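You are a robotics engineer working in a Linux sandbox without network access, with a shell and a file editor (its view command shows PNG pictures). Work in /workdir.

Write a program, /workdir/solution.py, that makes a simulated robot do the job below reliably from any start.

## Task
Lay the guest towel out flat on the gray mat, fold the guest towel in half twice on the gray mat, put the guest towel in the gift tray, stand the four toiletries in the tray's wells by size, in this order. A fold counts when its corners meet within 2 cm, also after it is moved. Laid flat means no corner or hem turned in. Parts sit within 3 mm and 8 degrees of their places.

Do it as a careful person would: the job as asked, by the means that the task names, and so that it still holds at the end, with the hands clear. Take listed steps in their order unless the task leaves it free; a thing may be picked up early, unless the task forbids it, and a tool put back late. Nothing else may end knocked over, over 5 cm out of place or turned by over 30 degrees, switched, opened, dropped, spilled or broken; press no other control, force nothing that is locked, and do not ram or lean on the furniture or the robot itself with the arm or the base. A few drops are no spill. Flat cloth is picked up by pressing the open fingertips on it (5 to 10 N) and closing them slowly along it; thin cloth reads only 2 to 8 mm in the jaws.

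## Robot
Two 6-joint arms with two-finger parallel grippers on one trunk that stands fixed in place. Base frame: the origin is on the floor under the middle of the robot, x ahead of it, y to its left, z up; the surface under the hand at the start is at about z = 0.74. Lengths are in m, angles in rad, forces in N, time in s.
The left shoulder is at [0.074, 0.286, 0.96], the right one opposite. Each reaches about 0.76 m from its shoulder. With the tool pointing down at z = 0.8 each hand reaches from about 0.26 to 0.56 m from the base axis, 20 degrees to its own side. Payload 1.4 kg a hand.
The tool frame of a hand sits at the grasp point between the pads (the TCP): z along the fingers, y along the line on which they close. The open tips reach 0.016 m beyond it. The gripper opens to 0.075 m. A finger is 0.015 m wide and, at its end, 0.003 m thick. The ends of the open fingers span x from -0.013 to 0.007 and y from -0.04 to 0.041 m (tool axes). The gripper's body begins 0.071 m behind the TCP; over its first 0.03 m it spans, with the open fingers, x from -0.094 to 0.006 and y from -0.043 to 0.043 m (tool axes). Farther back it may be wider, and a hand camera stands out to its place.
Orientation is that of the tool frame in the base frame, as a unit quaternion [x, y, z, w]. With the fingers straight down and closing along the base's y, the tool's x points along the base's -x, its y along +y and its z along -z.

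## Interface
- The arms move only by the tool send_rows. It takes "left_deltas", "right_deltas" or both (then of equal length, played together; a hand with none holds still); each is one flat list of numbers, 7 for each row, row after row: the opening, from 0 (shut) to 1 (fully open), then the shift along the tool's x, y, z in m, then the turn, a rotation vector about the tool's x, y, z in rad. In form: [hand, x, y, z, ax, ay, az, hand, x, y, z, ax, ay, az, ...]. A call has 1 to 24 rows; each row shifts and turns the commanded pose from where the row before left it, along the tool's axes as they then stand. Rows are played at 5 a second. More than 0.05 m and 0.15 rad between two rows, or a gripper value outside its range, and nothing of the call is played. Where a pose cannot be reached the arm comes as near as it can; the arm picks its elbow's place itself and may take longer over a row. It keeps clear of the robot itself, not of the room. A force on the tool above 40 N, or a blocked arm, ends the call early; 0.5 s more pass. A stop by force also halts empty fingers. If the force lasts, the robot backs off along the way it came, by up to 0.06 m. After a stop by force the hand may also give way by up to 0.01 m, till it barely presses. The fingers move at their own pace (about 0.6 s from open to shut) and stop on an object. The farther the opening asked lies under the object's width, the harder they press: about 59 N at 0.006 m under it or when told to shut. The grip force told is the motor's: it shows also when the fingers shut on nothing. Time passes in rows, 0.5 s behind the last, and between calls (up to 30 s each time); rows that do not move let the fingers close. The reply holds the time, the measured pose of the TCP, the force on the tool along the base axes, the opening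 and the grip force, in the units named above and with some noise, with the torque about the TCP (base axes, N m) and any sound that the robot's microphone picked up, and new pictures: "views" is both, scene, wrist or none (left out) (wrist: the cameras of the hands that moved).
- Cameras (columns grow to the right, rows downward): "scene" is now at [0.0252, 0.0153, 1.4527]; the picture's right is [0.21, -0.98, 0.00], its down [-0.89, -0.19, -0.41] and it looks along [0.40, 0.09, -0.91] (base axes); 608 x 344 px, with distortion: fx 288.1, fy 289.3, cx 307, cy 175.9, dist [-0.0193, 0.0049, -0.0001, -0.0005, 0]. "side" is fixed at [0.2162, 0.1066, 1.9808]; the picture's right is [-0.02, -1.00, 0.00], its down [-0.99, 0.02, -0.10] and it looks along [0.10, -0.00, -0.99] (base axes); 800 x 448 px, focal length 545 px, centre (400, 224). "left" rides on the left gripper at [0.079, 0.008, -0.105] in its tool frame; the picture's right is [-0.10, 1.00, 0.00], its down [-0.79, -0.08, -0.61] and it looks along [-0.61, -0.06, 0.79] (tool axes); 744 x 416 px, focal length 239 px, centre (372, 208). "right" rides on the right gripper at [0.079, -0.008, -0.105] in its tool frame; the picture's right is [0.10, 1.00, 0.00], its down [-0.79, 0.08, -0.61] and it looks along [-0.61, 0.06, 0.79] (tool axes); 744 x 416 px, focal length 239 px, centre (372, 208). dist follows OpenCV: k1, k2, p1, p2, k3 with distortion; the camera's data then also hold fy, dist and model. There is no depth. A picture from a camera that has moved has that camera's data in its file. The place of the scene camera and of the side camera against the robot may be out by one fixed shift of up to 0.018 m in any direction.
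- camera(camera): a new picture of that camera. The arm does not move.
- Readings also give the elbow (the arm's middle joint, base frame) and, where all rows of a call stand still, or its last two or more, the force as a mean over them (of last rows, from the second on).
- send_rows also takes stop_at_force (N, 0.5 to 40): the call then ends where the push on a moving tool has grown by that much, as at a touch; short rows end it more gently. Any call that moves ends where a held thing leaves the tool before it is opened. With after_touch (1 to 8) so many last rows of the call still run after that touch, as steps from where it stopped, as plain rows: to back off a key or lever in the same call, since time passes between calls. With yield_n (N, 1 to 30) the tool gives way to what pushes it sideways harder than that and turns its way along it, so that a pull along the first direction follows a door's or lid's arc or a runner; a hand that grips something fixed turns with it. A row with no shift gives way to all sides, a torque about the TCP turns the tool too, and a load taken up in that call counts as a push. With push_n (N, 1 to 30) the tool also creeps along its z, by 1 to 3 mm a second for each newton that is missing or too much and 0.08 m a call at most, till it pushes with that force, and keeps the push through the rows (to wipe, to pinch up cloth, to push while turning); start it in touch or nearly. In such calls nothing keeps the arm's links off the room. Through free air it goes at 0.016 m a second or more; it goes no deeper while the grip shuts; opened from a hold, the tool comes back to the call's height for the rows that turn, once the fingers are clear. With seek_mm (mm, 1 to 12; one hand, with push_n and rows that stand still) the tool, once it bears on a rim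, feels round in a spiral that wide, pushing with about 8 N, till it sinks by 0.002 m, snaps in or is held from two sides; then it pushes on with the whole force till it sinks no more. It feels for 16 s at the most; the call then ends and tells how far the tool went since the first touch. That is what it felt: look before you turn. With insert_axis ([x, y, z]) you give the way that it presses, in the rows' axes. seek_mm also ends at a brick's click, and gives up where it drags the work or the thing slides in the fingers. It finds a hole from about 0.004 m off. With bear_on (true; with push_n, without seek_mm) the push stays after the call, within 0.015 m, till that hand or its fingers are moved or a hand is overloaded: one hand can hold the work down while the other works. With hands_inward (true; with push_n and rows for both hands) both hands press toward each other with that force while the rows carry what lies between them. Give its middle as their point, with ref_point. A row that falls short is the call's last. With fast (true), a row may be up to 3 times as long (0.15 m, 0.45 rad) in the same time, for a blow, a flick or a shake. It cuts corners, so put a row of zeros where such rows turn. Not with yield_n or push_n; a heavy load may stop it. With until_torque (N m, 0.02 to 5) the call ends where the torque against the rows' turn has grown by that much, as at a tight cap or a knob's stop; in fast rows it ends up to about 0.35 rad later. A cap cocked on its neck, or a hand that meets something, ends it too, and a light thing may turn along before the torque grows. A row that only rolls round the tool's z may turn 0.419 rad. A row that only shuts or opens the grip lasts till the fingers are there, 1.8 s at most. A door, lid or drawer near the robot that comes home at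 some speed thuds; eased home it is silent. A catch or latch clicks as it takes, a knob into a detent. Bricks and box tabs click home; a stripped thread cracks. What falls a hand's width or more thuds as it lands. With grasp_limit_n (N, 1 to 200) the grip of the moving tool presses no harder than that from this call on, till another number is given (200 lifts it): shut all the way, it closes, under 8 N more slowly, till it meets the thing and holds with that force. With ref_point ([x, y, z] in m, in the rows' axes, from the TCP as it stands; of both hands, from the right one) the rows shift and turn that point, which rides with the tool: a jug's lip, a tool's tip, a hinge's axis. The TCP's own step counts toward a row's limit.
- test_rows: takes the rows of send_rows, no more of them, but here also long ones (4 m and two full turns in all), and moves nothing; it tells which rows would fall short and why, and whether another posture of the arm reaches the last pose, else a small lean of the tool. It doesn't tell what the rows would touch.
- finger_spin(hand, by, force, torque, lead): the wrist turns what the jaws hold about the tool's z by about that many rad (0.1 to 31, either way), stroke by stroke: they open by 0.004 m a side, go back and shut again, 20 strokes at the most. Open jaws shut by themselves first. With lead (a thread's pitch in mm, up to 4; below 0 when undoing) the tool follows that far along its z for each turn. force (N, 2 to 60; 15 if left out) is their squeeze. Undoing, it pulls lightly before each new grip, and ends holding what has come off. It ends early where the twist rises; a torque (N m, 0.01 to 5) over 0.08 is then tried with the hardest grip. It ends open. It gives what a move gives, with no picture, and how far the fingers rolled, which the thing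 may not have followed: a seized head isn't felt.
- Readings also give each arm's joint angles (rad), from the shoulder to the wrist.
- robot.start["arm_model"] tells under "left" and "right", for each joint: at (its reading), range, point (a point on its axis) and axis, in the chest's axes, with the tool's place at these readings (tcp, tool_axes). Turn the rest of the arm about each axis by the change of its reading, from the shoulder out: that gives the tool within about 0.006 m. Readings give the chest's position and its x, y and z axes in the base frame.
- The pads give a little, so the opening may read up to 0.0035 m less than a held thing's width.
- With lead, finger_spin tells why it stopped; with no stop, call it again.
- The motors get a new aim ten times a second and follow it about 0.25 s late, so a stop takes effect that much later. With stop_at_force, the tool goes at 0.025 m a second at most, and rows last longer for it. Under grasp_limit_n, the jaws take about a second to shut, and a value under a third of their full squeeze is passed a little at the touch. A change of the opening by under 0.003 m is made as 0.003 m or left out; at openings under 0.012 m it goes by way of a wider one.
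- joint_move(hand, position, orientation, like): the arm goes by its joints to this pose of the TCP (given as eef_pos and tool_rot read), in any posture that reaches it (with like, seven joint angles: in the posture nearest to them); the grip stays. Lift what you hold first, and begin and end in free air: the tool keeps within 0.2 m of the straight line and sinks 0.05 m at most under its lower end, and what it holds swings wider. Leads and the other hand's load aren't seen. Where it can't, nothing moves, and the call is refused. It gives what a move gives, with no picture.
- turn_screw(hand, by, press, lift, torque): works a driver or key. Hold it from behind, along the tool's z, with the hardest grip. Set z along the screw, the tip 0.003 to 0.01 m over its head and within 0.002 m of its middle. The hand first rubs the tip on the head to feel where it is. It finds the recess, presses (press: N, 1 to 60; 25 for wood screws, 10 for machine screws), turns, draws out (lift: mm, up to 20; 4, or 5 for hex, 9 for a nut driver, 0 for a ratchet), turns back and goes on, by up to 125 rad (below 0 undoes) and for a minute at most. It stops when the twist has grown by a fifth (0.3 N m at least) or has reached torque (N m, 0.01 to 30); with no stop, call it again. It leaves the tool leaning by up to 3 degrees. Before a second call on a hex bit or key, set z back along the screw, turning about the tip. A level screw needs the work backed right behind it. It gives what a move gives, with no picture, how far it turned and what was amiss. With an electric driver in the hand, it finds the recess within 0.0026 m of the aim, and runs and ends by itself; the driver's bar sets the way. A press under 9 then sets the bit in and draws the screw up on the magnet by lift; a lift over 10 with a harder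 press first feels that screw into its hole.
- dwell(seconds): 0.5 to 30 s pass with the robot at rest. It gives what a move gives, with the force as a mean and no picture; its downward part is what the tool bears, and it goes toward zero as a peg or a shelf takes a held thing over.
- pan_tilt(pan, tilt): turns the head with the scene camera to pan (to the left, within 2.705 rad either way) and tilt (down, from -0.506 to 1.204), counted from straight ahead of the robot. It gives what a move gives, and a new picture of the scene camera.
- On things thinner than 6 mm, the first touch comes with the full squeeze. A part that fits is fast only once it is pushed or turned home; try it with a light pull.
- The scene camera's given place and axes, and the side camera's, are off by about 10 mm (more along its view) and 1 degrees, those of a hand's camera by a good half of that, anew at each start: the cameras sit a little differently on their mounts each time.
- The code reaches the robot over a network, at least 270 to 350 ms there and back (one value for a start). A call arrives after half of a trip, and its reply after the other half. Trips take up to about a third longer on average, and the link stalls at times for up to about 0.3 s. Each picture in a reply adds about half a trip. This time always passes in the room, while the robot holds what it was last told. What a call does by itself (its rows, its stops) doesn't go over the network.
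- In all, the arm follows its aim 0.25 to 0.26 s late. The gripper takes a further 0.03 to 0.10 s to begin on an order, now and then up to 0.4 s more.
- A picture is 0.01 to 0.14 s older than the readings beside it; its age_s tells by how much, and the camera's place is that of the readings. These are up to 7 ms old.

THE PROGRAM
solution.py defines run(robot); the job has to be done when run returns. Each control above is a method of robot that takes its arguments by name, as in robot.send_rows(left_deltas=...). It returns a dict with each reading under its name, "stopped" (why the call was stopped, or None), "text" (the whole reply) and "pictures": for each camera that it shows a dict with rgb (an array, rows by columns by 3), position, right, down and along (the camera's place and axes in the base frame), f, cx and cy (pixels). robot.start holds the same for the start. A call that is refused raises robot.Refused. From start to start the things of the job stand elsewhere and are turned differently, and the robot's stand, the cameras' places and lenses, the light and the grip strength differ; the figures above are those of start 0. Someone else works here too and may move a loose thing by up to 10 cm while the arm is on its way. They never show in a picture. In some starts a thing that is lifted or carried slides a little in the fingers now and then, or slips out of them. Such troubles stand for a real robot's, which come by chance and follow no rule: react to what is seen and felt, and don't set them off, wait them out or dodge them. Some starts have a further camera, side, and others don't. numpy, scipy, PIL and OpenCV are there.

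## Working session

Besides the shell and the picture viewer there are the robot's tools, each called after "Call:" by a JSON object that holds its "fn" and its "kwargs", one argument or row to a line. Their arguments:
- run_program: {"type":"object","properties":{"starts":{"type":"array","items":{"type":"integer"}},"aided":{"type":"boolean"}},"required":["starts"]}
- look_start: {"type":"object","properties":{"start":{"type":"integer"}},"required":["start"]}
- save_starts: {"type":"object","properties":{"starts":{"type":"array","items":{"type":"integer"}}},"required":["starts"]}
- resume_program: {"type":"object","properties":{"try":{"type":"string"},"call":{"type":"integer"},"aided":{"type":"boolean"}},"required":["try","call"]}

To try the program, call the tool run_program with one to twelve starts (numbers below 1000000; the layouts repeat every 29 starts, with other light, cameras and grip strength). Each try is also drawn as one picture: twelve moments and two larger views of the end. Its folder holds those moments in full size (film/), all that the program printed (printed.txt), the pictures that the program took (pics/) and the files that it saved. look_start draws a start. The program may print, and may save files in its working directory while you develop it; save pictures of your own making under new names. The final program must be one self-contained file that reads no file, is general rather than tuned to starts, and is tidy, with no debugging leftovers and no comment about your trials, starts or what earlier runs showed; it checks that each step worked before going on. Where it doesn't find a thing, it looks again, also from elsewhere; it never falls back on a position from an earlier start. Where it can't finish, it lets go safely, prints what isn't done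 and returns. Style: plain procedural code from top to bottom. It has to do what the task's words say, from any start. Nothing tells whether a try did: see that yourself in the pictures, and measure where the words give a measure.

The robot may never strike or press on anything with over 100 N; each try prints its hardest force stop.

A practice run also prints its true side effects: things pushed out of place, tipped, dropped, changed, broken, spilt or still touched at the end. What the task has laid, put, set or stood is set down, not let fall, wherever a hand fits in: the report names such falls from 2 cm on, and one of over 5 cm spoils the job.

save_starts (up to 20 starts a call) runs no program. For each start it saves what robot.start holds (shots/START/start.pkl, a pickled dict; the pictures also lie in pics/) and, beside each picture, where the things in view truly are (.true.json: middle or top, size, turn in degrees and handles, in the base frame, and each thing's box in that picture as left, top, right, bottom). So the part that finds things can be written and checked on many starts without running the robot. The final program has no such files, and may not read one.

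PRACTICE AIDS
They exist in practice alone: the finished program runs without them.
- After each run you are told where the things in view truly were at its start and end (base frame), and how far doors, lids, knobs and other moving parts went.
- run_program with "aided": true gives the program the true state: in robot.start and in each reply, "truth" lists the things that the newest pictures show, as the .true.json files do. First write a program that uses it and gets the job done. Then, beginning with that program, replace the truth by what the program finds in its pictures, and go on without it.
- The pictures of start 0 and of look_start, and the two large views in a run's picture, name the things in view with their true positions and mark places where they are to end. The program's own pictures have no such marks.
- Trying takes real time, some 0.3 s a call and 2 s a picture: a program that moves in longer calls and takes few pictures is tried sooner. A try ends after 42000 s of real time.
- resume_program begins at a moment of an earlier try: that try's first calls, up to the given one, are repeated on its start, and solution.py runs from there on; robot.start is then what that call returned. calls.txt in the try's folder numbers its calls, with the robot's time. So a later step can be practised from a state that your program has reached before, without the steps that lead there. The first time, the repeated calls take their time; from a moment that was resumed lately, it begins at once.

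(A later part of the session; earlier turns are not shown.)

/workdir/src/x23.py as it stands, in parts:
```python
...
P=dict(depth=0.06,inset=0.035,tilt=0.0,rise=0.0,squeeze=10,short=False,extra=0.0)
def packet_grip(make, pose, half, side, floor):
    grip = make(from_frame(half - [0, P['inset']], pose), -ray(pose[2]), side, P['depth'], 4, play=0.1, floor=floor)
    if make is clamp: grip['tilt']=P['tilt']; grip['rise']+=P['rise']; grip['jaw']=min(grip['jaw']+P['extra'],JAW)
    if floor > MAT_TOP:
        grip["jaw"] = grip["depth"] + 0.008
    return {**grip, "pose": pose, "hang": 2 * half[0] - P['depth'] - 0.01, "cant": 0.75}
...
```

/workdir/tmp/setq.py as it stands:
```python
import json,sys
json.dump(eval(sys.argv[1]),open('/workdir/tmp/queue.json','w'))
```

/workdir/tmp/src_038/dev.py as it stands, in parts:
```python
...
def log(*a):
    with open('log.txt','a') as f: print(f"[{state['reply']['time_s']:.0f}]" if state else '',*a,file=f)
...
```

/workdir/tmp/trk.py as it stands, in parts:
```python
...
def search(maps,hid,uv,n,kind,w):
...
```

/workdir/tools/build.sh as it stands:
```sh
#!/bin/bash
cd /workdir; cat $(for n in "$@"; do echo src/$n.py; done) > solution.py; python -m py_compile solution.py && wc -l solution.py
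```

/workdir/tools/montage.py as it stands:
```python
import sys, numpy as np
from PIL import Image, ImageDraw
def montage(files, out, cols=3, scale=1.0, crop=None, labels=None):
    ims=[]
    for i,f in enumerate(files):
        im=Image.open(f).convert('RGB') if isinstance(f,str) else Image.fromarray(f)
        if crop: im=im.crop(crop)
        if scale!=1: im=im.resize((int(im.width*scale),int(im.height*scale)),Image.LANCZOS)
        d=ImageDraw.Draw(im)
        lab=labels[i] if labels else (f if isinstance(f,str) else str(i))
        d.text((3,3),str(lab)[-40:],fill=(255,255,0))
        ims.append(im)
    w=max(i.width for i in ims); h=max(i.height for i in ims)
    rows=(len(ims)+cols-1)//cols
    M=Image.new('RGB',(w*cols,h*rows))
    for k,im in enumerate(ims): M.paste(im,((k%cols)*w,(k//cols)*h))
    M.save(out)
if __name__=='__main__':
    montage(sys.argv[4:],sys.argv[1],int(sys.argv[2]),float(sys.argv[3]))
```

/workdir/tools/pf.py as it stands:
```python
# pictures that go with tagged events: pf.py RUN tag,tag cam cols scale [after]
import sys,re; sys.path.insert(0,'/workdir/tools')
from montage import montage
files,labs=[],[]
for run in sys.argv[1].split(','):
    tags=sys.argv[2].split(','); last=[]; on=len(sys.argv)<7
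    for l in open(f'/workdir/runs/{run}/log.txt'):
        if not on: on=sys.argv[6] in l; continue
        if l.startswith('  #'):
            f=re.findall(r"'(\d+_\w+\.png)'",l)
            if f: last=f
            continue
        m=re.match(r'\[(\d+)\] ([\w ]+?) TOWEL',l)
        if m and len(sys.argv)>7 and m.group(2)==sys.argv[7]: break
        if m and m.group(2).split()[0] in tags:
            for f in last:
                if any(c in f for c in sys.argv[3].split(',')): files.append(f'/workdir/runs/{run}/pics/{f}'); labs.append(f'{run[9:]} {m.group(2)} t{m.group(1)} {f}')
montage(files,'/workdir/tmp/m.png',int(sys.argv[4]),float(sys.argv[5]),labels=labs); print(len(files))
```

Call:
{"fn": "resume_program", "kwargs": {
  "try": "039_start4940",
  "call": 127,
  "aided": true
}}

```text
start 4940: the program ran to its end; ended at 356 s after 18 calls; force stops 0; side effects: none; picture: runs/047_start4940/film.png
truly, at the start (base frame, m): guest towel middle [0.393, 0.432, 0.761], its own corners [[0.353, 0.538, 0.743], [0.325, 0.381, 0.743], [0.294, 0.329, 0.743], [0.407, 0.526, 0.787]], 31% lying open; gray mat top [0.371, 0.24, 0.74], turned -90.0 degrees; gift tray top [0.505, 0.069, 0.755], turned 178.0 degrees; gift tray middle [0.469, 0.071, 0.762], turned 178.0 degrees; hand cream pot middle [0.255, 0.001, 0.774], turned -89.0 degrees; rose oil vial middle [0.258, -0.125, 0.785], turned -89.0 degrees; bath salts tube middle [0.358, -0.121, 0.779], turned 92.0 degrees; balm stick middle [0.284, 0.064, 0.783], turned 167.0 degrees; black prep board middle [0.383, -0.014, 0.745], turned -89.0 degrees
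truly, at the end (base frame, m): guest towel middle [0.509, 0.05, 0.771], its own corners [[0.447, 0.13, 0.789], [0.449, 0.138, 0.775], [0.441, 0.134, 0.767], [0.456, 0.129, 0.758]], 26% lying open; gray mat top [0.371, 0.24, 0.74], turned -90.0 degrees; gift tray top [0.505, 0.069, 0.755], turned 178.0 degrees; gift tray middle [0.469, 0.071, 0.762], turned 178.0 degrees; hand cream pot middle [0.255, 0.001, 0.774], turned -89.0 degrees; rose oil vial middle [0.258, -0.125, 0.785], turned -89.0 degrees; bath salts tube middle [0.358, -0.121, 0.779], turned 92.0 degrees; balm stick middle [0.284, 0.064, 0.783], turned 167.0 degrees
{'P': {'inset': 0.055}, 'run': '039_start4940'}
```

Call:
{"fn": "resume_program", "kwargs": {
  "try": "040_start5006",
  "call": 125,
  "aided": true
}}

```text
start 5006: the program ran to its end; ended at 360 s after 18 calls; force stops 0; side effects: none; picture: runs/048_start5006/film.png
truly, at the start (base frame, m): guest towel middle [0.493, 0.432, 0.761], its own corners [[0.453, 0.538, 0.743], [0.425, 0.381, 0.743], [0.394, 0.329, 0.743], [0.507, 0.526, 0.787]], 31% lying open; gray mat top [0.471, 0.24, 0.74], turned -90.0 degrees; gift tray top [0.541, 0.047, 0.755], turned -173.0 degrees; gift tray middle [0.506, 0.043, 0.762], turned -173.0 degrees; hand cream pot middle [0.324, -0.04, 0.774], turned -90.0 degrees; rose oil vial middle [0.324, -0.166, 0.785], turned -90.0 degrees; bath salts tube middle [0.324, 0.04, 0.779], turned -90.0 degrees; balm stick middle [0.324, -0.108, 0.783], turned -90.0 degrees; black prep board middle [0.452, -0.057, 0.745], turned -90.0 degrees
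truly, at the end (base frame, m): guest towel middle [0.546, 0.029, 0.772], its own corners [[0.48, 0.111, 0.79], [0.486, 0.112, 0.773], [0.476, 0.103, 0.772], [0.481, 0.1, 0.758]], 26% lying open; gray mat top [0.471, 0.24, 0.74], turned -90.0 degrees; gift tray top [0.541, 0.047, 0.755], turned -173.0 degrees; gift tray middle [0.506, 0.043, 0.762], turned -173.0 degrees; hand cream pot middle [0.324, -0.04, 0.774], turned -90.0 degrees; rose oil vial middle [0.324, -0.166, 0.785], turned -90.0 degrees; bath salts tube middle [0.324, 0.04, 0.779], turned -90.0 degrees; balm stick middle [0.324, -0.108, 0.783], turned -90.0 degrees
{'P': {'inset': 0.055}, 'run': '040_start5006'}
```

```bash
cd /workdir; python tmp/rs.py 043 044 045 046 047 048 | grep -vE 'carry|STATE|slip|over4|opened'
```

```text
runs/043_start4940 ["[312] {'P': {'tilt': 0.2}, 'run': '039_start4940'}"]
  fold2       al -0.7 -0.3 -1.4 ac +1.5 +0.8 +0.4 z +0.2 +0.8 +1.3 +2.1 span 1.6 b +32.8 -46.4
      [330] closed left [-0.0056 0.0111 -0.0026] 0.0237 [-9.0, 14.5, 20.0]
  nipped      al +1.6 +1.1 +0.3 ac +1.2 +0.8 +0.8 z +0.3 +1.8 +4.1 +4.4 span 2.0 b +29.8 -46.9
      [333] hanging 0.0218
  after tray  al +1.8 +1.8 +1.5 ac +0.5 -0.2 -0.4 z +1.9 +4.0 +4.4 +5.7 span 1.8 b +14.1 -44.9
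      [354] lies [-0.0165 0.0121] -0.1837654354798648 [0.0035 0.0518] [ 0.0064 -0.0026]
runs/044_start5006 ["[315] {'P': {'tilt': 0.2}, 'run': '040_start5006'}"]
  fold2       al -0.3 +0.4 -0.4 ac -0.5 -1.6 -1.2 z +0.2 +0.8 +1.3 +2.0 span 1.6 b +40.3 -33.1
      [334] closed left [ 0.0039 0.015 -0.0008] 0.0223 [2.4, 4.5, 2.6]
  nipped      al +0.2 +0.2 -0.3 ac -0.5 -1.7 -0.6 z +0.2 +1.4 +1.4 +4.6 span 1.7 b +38.0 -33.5
      [337] hanging 0.0187
  after tray  al +0.6 +0.9 +1.4 ac -0.4 -1.4 -1.2 z +1.9 +2.9 +3.2 +5.4 span 1.9 b +5.2 -48.5
      [358] lies [-0.013 0.0144] -0.19505725285554742 [0.0018 0.0429] [-0.0012 -0.0009]
runs/045_start4940 ["[312] {'P': {'depth': 0.05}, 'run': '039_start4940'}"]
  fold2       al -0.7 -0.3 -1.4 ac +1.5 +0.8 +0.4 z +0.2 +0.8 +1.3 +2.1 span 1.6 b +32.8 -46.4
      [330] closed left [-0.0038 0.004 -0.0016] 0.0213 [-3.2, 9.3, 16.2]
  nipped      al +1.3 +1.1 -0.5 ac +1.4 +1.1 +0.7 z +0.1 +0.3 +1.4 +4.4 span 1.9 b +30.0 -46.7
      [333] hanging 0.0189
  after tray  al +1.6 +2.1 +1.6 ac +0.9 +0.4 +0.3 z +2.2 +2.4 +3.4 +5.3 span 2.1 b +4.3 -46.2
      [354] lies [-0.0141 0.0206] 0.02388036918625902 [0.0042 0.0432] [ 0.005 -0.0099]
runs/046_start5006 ["[315] {'P': {'depth': 0.05}, 'run': '040_start5006'}"]
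  fold2       al -0.3 +0.4 -0.4 ac -0.5 -1.6 -1.2 z +0.2 +0.8 +1.3 +2.0 span 1.6 b +40.3 -33.1
      [336] closed left [-0.0012 0.0012 0.0005] 0.0209 [-0.3, 6.9, 13.0]
  nipped      al -0.2 +0.3 +0.3 ac -0.4 -1.1 -0.7 z +0.7 +1.4 +1.4 +4.2 span 1.1 b +37.9 -33.6
      [339] hanging 0.0194
  after tray  al +0.8 +2.7 +2.7 ac -1.5 -1.8 -1.3 z +1.9 +2.5 +1.8 +3.3 span 3.3 b +0.6 -47.8
      [360] lies [-0.0155 0.0197] -0.13072069878757597 [0.0071 0.0432] [-0.0018 -0.012 ]
runs/047_start4940 ["[312] {'P': {'inset': 0.055}, 'run': '039_start4940'}"]
  fold2       al -0.7 -0.3 -1.4 ac +1.5 +0.8 +0.4 z +0.2 +0.8 +1.3 +2.1 span 1.6 b +32.8 -46.4
      [331] closed left [-0.0017 -0.0047 0.0009] 0.0203 [0.3, 2.4, 2.6]
  nipped      al +1.0 +0.1 -2.4 ac +1.7 +1.7 +1.3 z +0.2 +2.2 +3.8 +5.7 span 3.4 b +29.8 -47.5
      [334] hanging 0.0192
  after tray  al +0.5 +0.9 +0.1 ac +1.5 +0.7 +0.9 z +1.7 +2.6 +3.4 +4.8 span 1.6 b +12.9 -45.6
      [355] lies [-0.008 0.0077] -0.1250094439299918 [0.0039 0.0362] [ 0.0121 -0. ]
runs/048_start5006 ["[315] {'P': {'inset': 0.055}, 'run': '040_start5006'}"]
  fold2       al -0.3 +0.4 -0.4 ac -0.5 -1.6 -1.2 z +0.2 +0.8 +1.3 +2.0 span 1.6 b +40.3 -33.1
      [335] closed left [-0.0029 0.0051 0.0011] 0.022 [4.3, 9.7, 10.8]
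  nipped      al -0.1 -0.2 -0.5 ac -0.4 -1.4 -1.2 z +0.4 +2.6 +2.2 +5.0 span 1.4 b +38.9 -33.8
      [338] hanging 0.0184
  after tray  al +0.3 +1.2 +1.1 ac +0.5 -0.6 +0.0 z +1.7 +3.1 +3.2 +4.9 span 1.3 b +5.7 -48.8
      [359] lies [-0.0099 0.0079] -0.19771018574256516 [-0.0017 0.0381] [ 0.0093 -0.0011]
```

```bash
cd /workdir; grep -hE "after tray|peek TOWEL" runs/038_start4975/log.txt | grep -A1 "after tray" | cut -c1-150; cat tools/strip.py; cat tmp/pf.py | head -50
```

```text
[940] after tray TOWEL [[0.474, -0.017, 0.774], [0.483, -0.018, 0.795], [0.463, -0.054, 0.758], [0.471, -0.019, 0.765]] open 0.26 top 0.795 edges [0.0
[944] peek TOWEL [[0.474, -0.017, 0.774], [0.483, -0.018, 0.795], [0.463, -0.054, 0.758], [0.471, -0.019, 0.765]] open 0.26 top 0.795 edges [0.023 0.0
--
[1587] after tray TOWEL [[0.463, -0.029, 0.793], [0.468, -0.024, 0.774], [0.456, -0.033, 0.766], [0.46, -0.056, 0.758]] open 0.25 top 0.796 edges [0.0
[1591] peek TOWEL [[0.463, -0.029, 0.793], [0.468, -0.024, 0.774], [0.456, -0.033, 0.766], [0.46, -0.056, 0.758]] open 0.25 top 0.796 edges [0.02  0.0
import ast,re,sys
parts='a_base b_move c_see d_survey e_tray f_hand g_towel h_cloth i_fold i_meet j_things k_wells l_main'.split()
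s=''.join(open(f'/workdir/src/{p}.py').read() for p in parts)
def rep(a,b,n=1):
    global s
    assert s.count(a)==n,(a,s.count(a)); s=s.replace(a,b)
rep('        if not done: log("MISS")\n','')
rep('        if pushed: tw("after slide")\n','')
rep('            if dev_late(): return to_do\n','')
rep("    state['score']=best[0]\n",'')
rep('; state["expect"] = goal','')
rep('    state["expect"] = end["pose"]\n','',2)
rep('        log("STATE", lies)\n','        print(f"At {state[\'reply\'][\'time_s\']:.0f} s the towel is: {lies}")\n')
s=re.sub(r', (views=)?DEV_(VIEWS|SCENE|BOTH)','',s)
L=s.split('\n'); drop=set()
for n in ast.walk(ast.parse(s)):
    if isinstance(n,ast.Expr) and isinstance(n.value,ast.Call) and isinstance(n.value.func,ast.Name) and n.value.func.id in('log','tw','dev_strip','dev_stack'):
        assert L[n.lineno-1].strip().startswith(n.value.func.id+'(') and n.end_col_offset==len(L[n.end_lineno-1]),L[n.lineno-1]
        drop|=set(range(n.lineno-1,n.end_lineno))
s='\n'.join(l for k,l in enumerate(L) if k not in drop)
if len(sys.argv)>1: rep('/ 6000, (time.monotonic() - state["began"]) / 36000',f'/ {sys.argv[1]}, (time.monotonic() - state["began"]) / {sys.argv[2]}')
s=re.sub(r'\n+(# -{20})',r'\n\n\n\1',s)
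t=ast.parse(s)
open('/workdir/solution.py','w').write(s)
for f in ast.walk(t):
    if isinstance(f,ast.FunctionDef):
        st={n.id for n in ast.walk(f) if isinstance(n,ast.Name) and isinstance(n.ctx,ast.Store)}|{a.arg for a in f.args.args}
        ld={n.id for n in ast.walk(f) if isinstance(n,ast.Name) and isinstance(n.ctx,ast.Load)}
        if st-ld-{'_'}: print('unused in',f.name,st-ld-{'_'})
keys=set(re.findall(r'state\["(\w+)"\]',s))
for k in keys:
    if s.count(f'"{k}"')+s.count(f'{k}=')<2: print('lone key',k)
print(len(s.split('\n')),'lines; longest',max(map(len,s.split('\n'))))
import re,glob,sys,numpy as np,time
np.set_printoptions(precision=1,suppress=True,linewidth=200)
length=lambda v:np.linalg.norm(v,axis=-1); DICE=np.random.default_rng(0); state={}
exec(open('/workdir/src/i_meet.py').read())
if sys.argv[1]<'037':
    FIRST_FOLD=([[-5.8,-1],[-11.7,-2],[0,0]],*FIRST_FOLD[1:]); SECOND_FOLD=([[1.3,.9],[10.3,-1.5],[-11.3,-1]],*SECOND_FOLD[1:])
res=[]
for d in sorted(sum((glob.glob(f'runs/{r}_start*') for r in sys.argv[1:]),[])):
    S=None
    for l in open(d+'/log.txt'):
        if l.startswith('  #'): continue
        if '] FLAT' in l: S=None
        m=re.match(r'\[(\d+)\] ([\w ]+?) TOWEL (\[\[.*?\]\])',l)
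        if m:
            c=np.array(eval(m[3]))[:,:2]; z=np.array(eval(m[3]))[:,2]
            if m[2]=='fold1' and S is None:
                y=np.argsort(c[:,1]); R=y[:2][np.argsort(z[y[:2]])]; Lf=y[2:][np.argsort(z[y[2:]])]; o=[R[0],R[1],Lf[1],Lf[0]]
                S=dict(o=o,n=0,worst=max(length(c[o[0]]-c[o[1]]),length(c[o[2]]-c[o[3]])),mark=None)
                layers,_=after((np.zeros((GUESSES,4,2)),True),FIRST_FOLD); state['guesses']=layers,length(layers).max(1)<MEET
            elif S and m[2]=='fold2' and 'f2' not in S: S['f2']=1; note_step(SECOND_FOLD); S['worst']=max(S['worst'],widest(c))
            elif S and m[2] in('after stroke','after nudge'): note_step(JOSTLING); S['worst']=max(S['worst'],widest(c))
            elif S and m[2]=='after slide': note_step(TURNING); S['worst']=max(S['worst'],widest(c))
            elif S and m[2]=='after tray': note_step(CARRYING); S['worst']=max(S['worst'],widest(c)); S['tray']=1
            if S: S['c']=c[S['o']]
        m=re.match(r'\[(\d+)\] stack \((\[\[.*?\]\]), (\S+)\) (\[\[.*?\]\])',l)
        if m and S:
            base=np.array(eval(m[2])); ax=np.array(eval(m[4])); st=base@ax.T; sm=float(m[3]); t0=time.time()
            if 'f2' not in S:
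                note_look(st[:,::-1],[0,1] if S['n']==0 else [3,2]); 
                if S['n']==0: S['mark']=base[0]
                S['n']+=1; tag='R' if S['n']==1 else 'L'; p=chance(); nxt=chance(SECOND_FOLD,CARRYING)
            else:
                if S['mark'] is not None:
                    lay=state['guesses'][0]; thin_out(length((lay[:,3]-lay[:,1]+[-.0081,.0023]-(base[0]-S['mark'])@ax.T)/[.003,.0025])); S['mark']=None
                note_look(st,[0,1,2,3]); tag='tray' if 'tray' in S else 'mat'; p=chance(); nxt=chance(CARRYING) if tag=='mat' else p
            lay=state['guesses'][0]*100; tr=(S['c']-S['c'][0])@ax.T*100
            zs=(tr[1:]-lay[:,1:].mean(0))/lay[:,1:].std(0) if tag in('mat','tray') else np.zeros((3,2))
            res.append((tag,p,nxt,S['worst']*100,widest(st)*100,sm,*zs.ravel(),*(tr[1:]-lay[:,1:].mean(0)).ravel()))
            if tag in('mat','tray') and widest(st)<.022 and sm>=.8: print(d[-4:],m[1],f'{tag:4s} seen {widest(st)*100:.1f} P {p:.2f} next {nxt:.2f} est {np.median(widest(lay)):.2f} true {widest(S["c"])*100:.2f} worst {S["worst"]*100:.2f}',*zs,len(np.unique(lay[:,1,0])), '<<<' if S['worst']>.02 else '')
for tag in('mat','tray'):
    A=np.array([r[1:] for r in res if r[0]==tag and r[4]<2.2 and r[5]>=.8]); np.set_printoptions(precision=2)
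    print(tag,len(A),'z mean',A[:,5:11].mean(0),'z sd',A[:,5:11].std(0),'err sd',A[:,11:].std(0))
print(time.time()-t0)
```

```bash
cd /workdir && python - <<'E'
import sys; sys.path.insert(0,'tools')
from montage import montage
import glob,re
fs=[]
for s in (4905,4940,4975,5006,5074,5042,5089,5232):
    L=open(f'runs/038_start{s}/log.txt').read().split('\n')
    for i,l in enumerate(L):
        if 'after tray' in l:
            for k in L[i:i+9]:
                m=re.search(r"\['(\d+_(left|right).png)'",k)
                if m: fs.append(f'runs/038_start{s}/pics/'+m[1]); break
print(len(fs))
montage(fs[:12],'tmp/m.png',4,0.9,crop=(150,30,600,386))
E
```

```text
13
```

View /workdir/tmp/m.png

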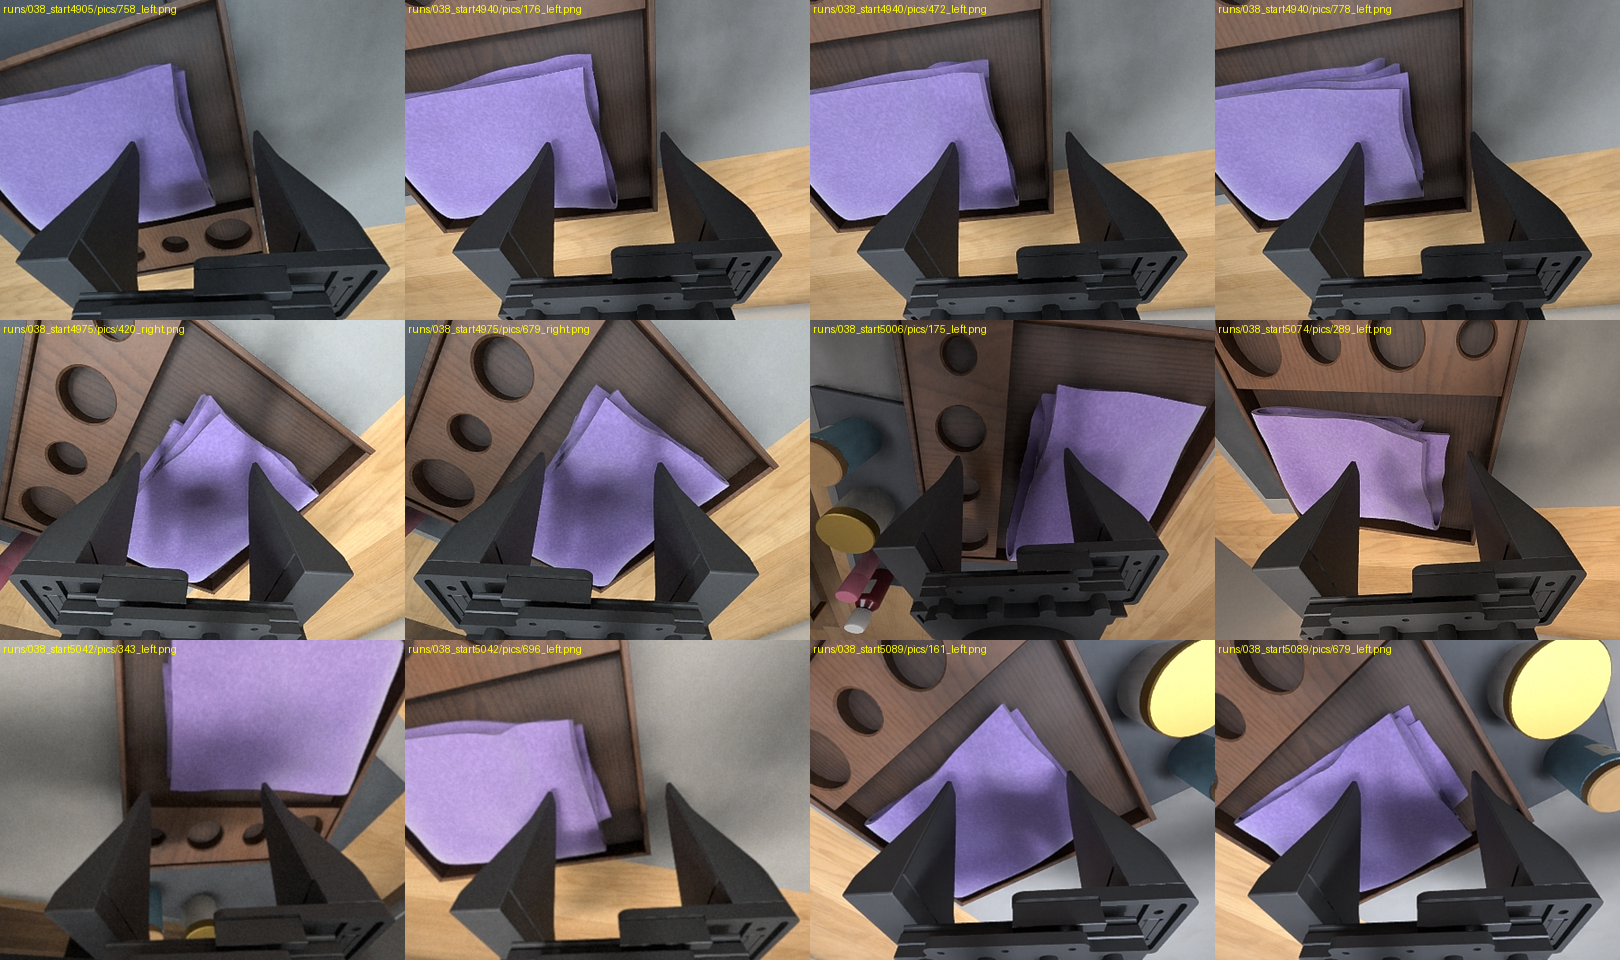

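```bash
cd /workdir && python - <<'E'
s=open('src/x23.py').read()
s=s.replace("side, P['depth'], 4, play","side, P['depth'] if make is clamp else 0.047, 4, play")
s+='''
real_strain=landing_strain
def landing_strain(hand,end):
    c=real_strain(hand,end)
    if 'slope' in P: end['slope']=P['slope']
    return c
'''
open('src/x23.py','w').write(s)
E
tools/build.sh a_base b_move c_see d_survey e_tray f_hand g_towel h_cloth i_fold i_meet j_things k_wells l_main dev x23; python tmp/setq.py "[{'P':p} for p in ({'slope':1.1},{'slope':0.8}) for k in range(2)]"
```

```text
2853 solution.py
```

Call:
{"fn": "resume_program", "kwargs": {
  "try": "039_start4940",
  "call": 127,
  "aided": true
}}

```text
start 4940: the program ran to its end; ended at 353 s after 17 calls; force stops 0; side effects: none; picture: runs/049_start4940/film.png
truly, at the start (base frame, m): guest towel middle [0.393, 0.432, 0.761], its own corners [[0.353, 0.538, 0.743], [0.325, 0.381, 0.743], [0.294, 0.329, 0.743], [0.407, 0.526, 0.787]], 31% lying open; gray mat top [0.371, 0.24, 0.74], turned -90.0 degrees; gift tray top [0.505, 0.069, 0.755], turned 178.0 degrees; gift tray middle [0.469, 0.071, 0.762], turned 178.0 degrees; hand cream pot middle [0.255, 0.001, 0.774], turned -89.0 degrees; rose oil vial middle [0.258, -0.125, 0.785], turned -89.0 degrees; bath salts tube middle [0.358, -0.121, 0.779], turned 92.0 degrees; balm stick middle [0.284, 0.064, 0.783], turned 167.0 degrees; black prep board middle [0.383, -0.014, 0.745], turned -89.0 degrees
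truly, at the end (base frame, m): guest towel middle [0.499, 0.055, 0.77], its own corners [[0.444, 0.142, 0.778], [0.445, 0.147, 0.769], [0.441, 0.148, 0.763], [0.451, 0.143, 0.758]], 25% lying open; gray mat top [0.371, 0.24, 0.74], turned -90.0 degrees; gift tray top [0.505, 0.069, 0.755], turned 178.0 degrees; gift tray middle [0.469, 0.071, 0.762], turned 178.0 degrees; hand cream pot middle [0.255, 0.001, 0.774], turned -89.0 degrees; rose oil vial middle [0.258, -0.125, 0.785], turned -89.0 degrees; bath salts tube middle [0.358, -0.121, 0.779], turned 92.0 degrees; balm stick middle [0.284, 0.064, 0.783], turned 167.0 degrees
{'P': {'slope': 1.1}, 'run': '039_start4940'}
```

Call:
{"fn": "resume_program", "kwargs": {
  "try": "040_start5006",
  "call": 125,
  "aided": true
}}

```text
start 5006: the program ran to its end; ended at 360 s after 18 calls; force stops 0; side effects: none; picture: runs/050_start5006/film.png
truly, at the start (base frame, m): guest towel middle [0.493, 0.432, 0.761], its own corners [[0.453, 0.538, 0.743], [0.425, 0.381, 0.743], [0.394, 0.329, 0.743], [0.507, 0.526, 0.787]], 31% lying open; gray mat top [0.471, 0.24, 0.74], turned -90.0 degrees; gift tray top [0.541, 0.047, 0.755], turned -173.0 degrees; gift tray middle [0.506, 0.043, 0.762], turned -173.0 degrees; hand cream pot middle [0.324, -0.04, 0.774], turned -90.0 degrees; rose oil vial middle [0.324, -0.166, 0.785], turned -90.0 degrees; bath salts tube middle [0.324, 0.04, 0.779], turned -90.0 degrees; balm stick middle [0.324, -0.108, 0.783], turned -90.0 degrees; black prep board middle [0.452, -0.057, 0.745], turned -90.0 degrees
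truly, at the end (base frame, m): guest towel middle [0.54, 0.036, 0.772], its own corners [[0.48, 0.122, 0.786], [0.484, 0.119, 0.769], [0.474, 0.112, 0.766], [0.477, 0.108, 0.758]], 26% lying open; gray mat top [0.471, 0.24, 0.74], turned -90.0 degrees; gift tray top [0.541, 0.047, 0.755], turned -173.0 degrees; gift tray middle [0.506, 0.043, 0.762], turned -173.0 degrees; hand cream pot middle [0.324, -0.04, 0.774], turned -90.0 degrees; rose oil vial middle [0.324, -0.166, 0.785], turned -90.0 degrees; bath salts tube middle [0.324, 0.04, 0.779], turned -90.0 degrees; balm stick middle [0.324, -0.108, 0.783], turned -90.0 degrees
{'P': {'slope': 1.1}, 'run': '040_start5006'}
```

```bash
cd /workdir; python tmp/rs.py 049 050 | grep -vE 'carry|STATE|slip|over4|opened'
```

```text
runs/049_start4940 ["[312] {'P': {'slope': 1.1}, 'run': '039_start4940'}"]
  fold2       al -0.7 -0.3 -1.4 ac +1.5 +0.8 +0.4 z +0.2 +0.8 +1.3 +2.1 span 1.6 b +32.8 -46.4
      [331] closed left [-0.0013 -0.0036 0.0009] 0.0215 [-3.4, -2.1, 3.5]
  nipped      al +1.3 +1.4 +0.4 ac +1.3 +0.6 +0.3 z +0.4 +1.6 +2.2 +4.9 span 1.8 b +28.0 -46.2
      [334] hanging 0.02
  after tray  al +0.5 +0.4 -0.1 ac +1.0 +0.6 +0.7 z +1.7 +2.2 +2.8 +3.7 span 1.1 b +15.6 -44.7
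      [353] lies [-0.0044 0.0164] -0.1539869002769807 [0.0177 0.0338] [0.0078 0.0014]
runs/050_start5006 ["[315] {'P': {'slope': 1.1}, 'run': '040_start5006'}"]
  fold2       al -0.3 +0.4 -0.4 ac -0.5 -1.6 -1.2 z +0.2 +0.8 +1.3 +2.0 span 1.6 b +40.3 -33.1
      [335] closed left [-0.0031 -0.0066 0.003 ] 0.0198 [1.2, 0.4, 0.5]
  nipped      al +0.3 +0.2 +0.1 ac -0.4 -1.5 -0.5 z +0.2 +1.4 +1.5 +4.7 span 1.5 b +36.1 -33.0
      [338] hanging 0.0194
  after tray  al +0.4 +1.1 +1.4 ac +0.3 -0.7 -0.4 z +1.7 +2.5 +2.8 +4.5 span 1.4 b +9.0 -48.1
      [359] lies [-0.0013 0.0116] -0.24869712053667525 [0.0092 0.0295] [0.003 0.0069]
```

```bash
cd /workdir && python tmp/setq.py "[{'P':p} for p in ({'slope':1.1},{'slope':1.4}) for k in range(2)]"
```

```text
(no output)
```

Call:
{"fn": "resume_program", "kwargs": {
  "try": "039_start4940",
  "call": 127,
  "aided": true
}}

```text
start 4940: the program ran to its end; ended at 355 s after 18 calls; force stops 0; side effects: none; picture: runs/051_start4940/film.png
truly, at the start (base frame, m): guest towel middle [0.393, 0.432, 0.761], its own corners [[0.353, 0.538, 0.743], [0.325, 0.381, 0.743], [0.294, 0.329, 0.743], [0.407, 0.526, 0.787]], 31% lying open; gray mat top [0.371, 0.24, 0.74], turned -90.0 degrees; gift tray top [0.505, 0.069, 0.755], turned 178.0 degrees; gift tray middle [0.469, 0.071, 0.762], turned 178.0 degrees; hand cream pot middle [0.255, 0.001, 0.774], turned -89.0 degrees; rose oil vial middle [0.258, -0.125, 0.785], turned -89.0 degrees; bath salts tube middle [0.358, -0.121, 0.779], turned 92.0 degrees; balm stick middle [0.284, 0.064, 0.783], turned 167.0 degrees; black prep board middle [0.383, -0.014, 0.745], turned -89.0 degrees
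truly, at the end (base frame, m): guest towel middle [0.501, 0.063, 0.771], its own corners [[0.447, 0.151, 0.778], [0.447, 0.157, 0.768], [0.445, 0.155, 0.762], [0.455, 0.152, 0.758]], 26% lying open; gray mat top [0.371, 0.24, 0.74], turned -90.0 degrees; gift tray top [0.505, 0.069, 0.755], turned 178.0 degrees; gift tray middle [0.469, 0.071, 0.762], turned 178.0 degrees; hand cream pot middle [0.255, 0.001, 0.774], turned -89.0 degrees; rose oil vial middle [0.258, -0.125, 0.785], turned -89.0 degrees; bath salts tube middle [0.358, -0.121, 0.779], turned 92.0 degrees; balm stick middle [0.284, 0.064, 0.783], turned 167.0 degrees
{'P': {'slope': 1.1}, 'run': '039_start4940'}
```

Call:
{"fn": "resume_program", "kwargs": {
  "try": "040_start5006",
  "call": 125,
  "aided": true
}}

```text
start 5006: the program ran to its end; ended at 361 s after 19 calls; force stops 0; side effects: none; picture: runs/052_start5006/film.png
truly, at the start (base frame, m): guest towel middle [0.493, 0.432, 0.761], its own corners [[0.453, 0.538, 0.743], [0.425, 0.381, 0.743], [0.394, 0.329, 0.743], [0.507, 0.526, 0.787]], 31% lying open; gray mat top [0.471, 0.24, 0.74], turned -90.0 degrees; gift tray top [0.541, 0.047, 0.755], turned -173.0 degrees; gift tray middle [0.506, 0.043, 0.762], turned -173.0 degrees; hand cream pot middle [0.324, -0.04, 0.774], turned -90.0 degrees; rose oil vial middle [0.324, -0.166, 0.785], turned -90.0 degrees; bath salts tube middle [0.324, 0.04, 0.779], turned -90.0 degrees; balm stick middle [0.324, -0.108, 0.783], turned -90.0 degrees; black prep board middle [0.452, -0.057, 0.745], turned -90.0 degrees
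truly, at the end (base frame, m): guest towel middle [0.54, 0.037, 0.77], its own corners [[0.476, 0.121, 0.777], [0.485, 0.129, 0.765], [0.474, 0.12, 0.763], [0.469, 0.113, 0.758]], 26% lying open; gray mat top [0.471, 0.24, 0.74], turned -90.0 degrees; gift tray top [0.541, 0.047, 0.755], turned -173.0 degrees; gift tray middle [0.506, 0.043, 0.762], turned -173.0 degrees; hand cream pot middle [0.324, -0.04, 0.774], turned -90.0 degrees; rose oil vial middle [0.324, -0.166, 0.785], turned -90.0 degrees; bath salts tube middle [0.324, 0.04, 0.779], turned -90.0 degrees; balm stick middle [0.324, -0.108, 0.783], turned -90.0 degrees
{'P': {'slope': 1.1}, 'run': '040_start5006'}
```

Call:
{"fn": "resume_program", "kwargs": {
  "try": "039_start4940",
  "call": 127,
  "aided": true
}}

```text
start 4940: the program ran to its end; ended at 354 s after 18 calls; force stops 0; side effects: none; picture: runs/053_start4940/film.png
truly, at the start (base frame, m): guest towel middle [0.393, 0.432, 0.761], its own corners [[0.353, 0.538, 0.743], [0.325, 0.381, 0.743], [0.294, 0.329, 0.743], [0.407, 0.526, 0.787]], 31% lying open; gray mat top [0.371, 0.24, 0.74], turned -90.0 degrees; gift tray top [0.505, 0.069, 0.755], turned 178.0 degrees; gift tray middle [0.469, 0.071, 0.762], turned 178.0 degrees; hand cream pot middle [0.255, 0.001, 0.774], turned -89.0 degrees; rose oil vial middle [0.258, -0.125, 0.785], turned -89.0 degrees; bath salts tube middle [0.358, -0.121, 0.779], turned 92.0 degrees; balm stick middle [0.284, 0.064, 0.783], turned 167.0 degrees; black prep board middle [0.383, -0.014, 0.745], turned -89.0 degrees
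truly, at the end (base frame, m): guest towel middle [0.507, 0.057, 0.77], its own corners [[0.448, 0.141, 0.777], [0.447, 0.147, 0.768], [0.444, 0.145, 0.762], [0.455, 0.14, 0.758]], 26% lying open; gray mat top [0.371, 0.24, 0.74], turned -90.0 degrees; gift tray top [0.505, 0.069, 0.755], turned 178.0 degrees; gift tray middle [0.469, 0.071, 0.762], turned 178.0 degrees; hand cream pot middle [0.255, 0.001, 0.774], turned -89.0 degrees; rose oil vial middle [0.258, -0.125, 0.785], turned -89.0 degrees; bath salts tube middle [0.358, -0.121, 0.779], turned 92.0 degrees; balm stick middle [0.284, 0.064, 0.783], turned 167.0 degrees
{'P': {'slope': 1.4}, 'run': '039_start4940'}
```

Call:
{"fn": "resume_program", "kwargs": {
  "try": "040_start5006",
  "call": 125,
  "aided": true
}}

```text
start 5006: the program ran to its end; ended at 360 s after 18 calls; force stops 0; side effects: none; picture: runs/054_start5006/film.png
truly, at the start (base frame, m): guest towel middle [0.493, 0.432, 0.761], its own corners [[0.453, 0.538, 0.743], [0.425, 0.381, 0.743], [0.394, 0.329, 0.743], [0.507, 0.526, 0.787]], 31% lying open; gray mat top [0.471, 0.24, 0.74], turned -90.0 degrees; gift tray top [0.541, 0.047, 0.755], turned -173.0 degrees; gift tray middle [0.506, 0.043, 0.762], turned -173.0 degrees; hand cream pot middle [0.324, -0.04, 0.774], turned -90.0 degrees; rose oil vial middle [0.324, -0.166, 0.785], turned -90.0 degrees; bath salts tube middle [0.324, 0.04, 0.779], turned -90.0 degrees; balm stick middle [0.324, -0.108, 0.783], turned -90.0 degrees; black prep board middle [0.452, -0.057, 0.745], turned -90.0 degrees
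truly, at the end (base frame, m): guest towel middle [0.542, 0.036, 0.772], its own corners [[0.481, 0.12, 0.789], [0.485, 0.122, 0.775], [0.476, 0.114, 0.767], [0.477, 0.109, 0.758]], 26% lying open; gray mat top [0.471, 0.24, 0.74], turned -90.0 degrees; gift tray top [0.541, 0.047, 0.755], turned -173.0 degrees; gift tray middle [0.506, 0.043, 0.762], turned -173.0 degrees; hand cream pot middle [0.324, -0.04, 0.774], turned -90.0 degrees; rose oil vial middle [0.324, -0.166, 0.785], turned -90.0 degrees; bath salts tube middle [0.324, 0.04, 0.779], turned -90.0 degrees; balm stick middle [0.324, -0.108, 0.783], turned -90.0 degrees
{'P': {'slope': 1.4}, 'run': '040_start5006'}
```

```bash
cd /workdir; python tmp/rs.py 051 052 053 054 | grep -vE 'carry|STATE|slip|over4|opened'
```

```text
runs/051_start4940 ["[312] {'P': {'slope': 1.1}, 'run': '039_start4940'}"]
  fold2       al -0.7 -0.3 -1.4 ac +1.5 +0.8 +0.4 z +0.2 +0.8 +1.3 +2.1 span 1.6 b +32.8 -46.4
      [331] closed left [ 0.0035 -0.0063 0.0013] 0.019 [3.8, 4.4, -0.2]
  nipped      al +1.1 +1.4 +1.1 ac +1.7 +1.0 +1.0 z +0.6 +1.6 +2.0 +4.9 span 2.0 b +27.3 -46.9
      [334] hanging 0.019
  after tray  al +0.3 +0.5 -0.1 ac +1.0 +0.8 +0.8 z +1.7 +2.1 +2.7 +3.7 span 1.0 b +16.4 -45.1
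      [355] lies [0.0027 0.0094] -0.1516699501286114 [0.0115 0.0255] [0.0118 0.0095]
runs/052_start5006 ["[315] {'P': {'slope': 1.1}, 'run': '040_start5006'}"]
  fold2       al -0.3 +0.4 -0.4 ac -0.5 -1.6 -1.2 z +0.2 +0.8 +1.3 +2.0 span 1.6 b +40.3 -33.1
      [337] closed left [-0.0046 -0.0031 0.0021] 0.022 [0.0, 0.6, 4.8]
  nipped      al +0.2 +0.0 -0.1 ac -0.4 -1.5 -0.6 z +0.2 +1.4 +1.4 +4.8 span 1.5 b +36.8 -32.9
      [339] hanging 0.0187
  after tray  al +0.7 +1.5 +0.7 ac -0.6 -1.7 -0.8 z +1.7 +2.2 +2.4 +3.6 span 2.3 b +7.7 -47.6
      [360] lies [-0.0006 0.0103] -0.2103885386189157 [0.0034 0.0252] [0.0036 0.0059]
runs/053_start4940 ["[312] {'P': {'slope': 1.4}, 'run': '039_start4940'}"]
  fold2       al -0.7 -0.3 -1.4 ac +1.5 +0.8 +0.4 z +0.2 +0.8 +1.3 +2.1 span 1.6 b +32.8 -46.4
      [331] closed left [-0.0011 0.0013 -0.0011] 0.0211 [-6.2, 4.2, 13.3]
  nipped      al +1.3 +1.4 +0.3 ac +1.2 +0.6 +0.3 z +0.2 +1.5 +1.9 +4.7 span 1.7 b +28.4 -46.4
      [333] hanging 0.02
  after tray  al +0.5 +0.7 +0.1 ac +1.1 +0.8 +0.7 z +1.7 +2.1 +2.7 +3.6 span 1.2 b +14.0 -45.5
      [354] lies [-0.003 0.0071] -0.1250094439299918 [0.0044 0.0295] [0.013 0.0033]
runs/054_start5006 ["[315] {'P': {'slope': 1.4}, 'run': '040_start5006'}"]
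  fold2       al -0.3 +0.4 -0.4 ac -0.5 -1.6 -1.2 z +0.2 +0.8 +1.3 +2.0 span 1.6 b +40.3 -33.1
      [335] closed left [-0.0027 -0.0015 0.0017] 0.0223 [0.2, 1.0, 5.5]
  nipped      al +0.1 +0.1 -0.2 ac -0.4 -1.6 -0.6 z +0.2 +1.3 +1.3 +4.6 span 1.6 b +36.9 -33.1
      [338] hanging 0.0191
  after tray  al +0.5 +1.3 +1.1 ac +0.1 -0.9 -0.5 z +1.7 +2.6 +3.4 +4.8 span 1.5 b +8.5 -48.2
      [360] lies [-0.0023 0.0088] -0.2357588056872304 [0.0029 0.0301] [0.0046 0.0067]
```

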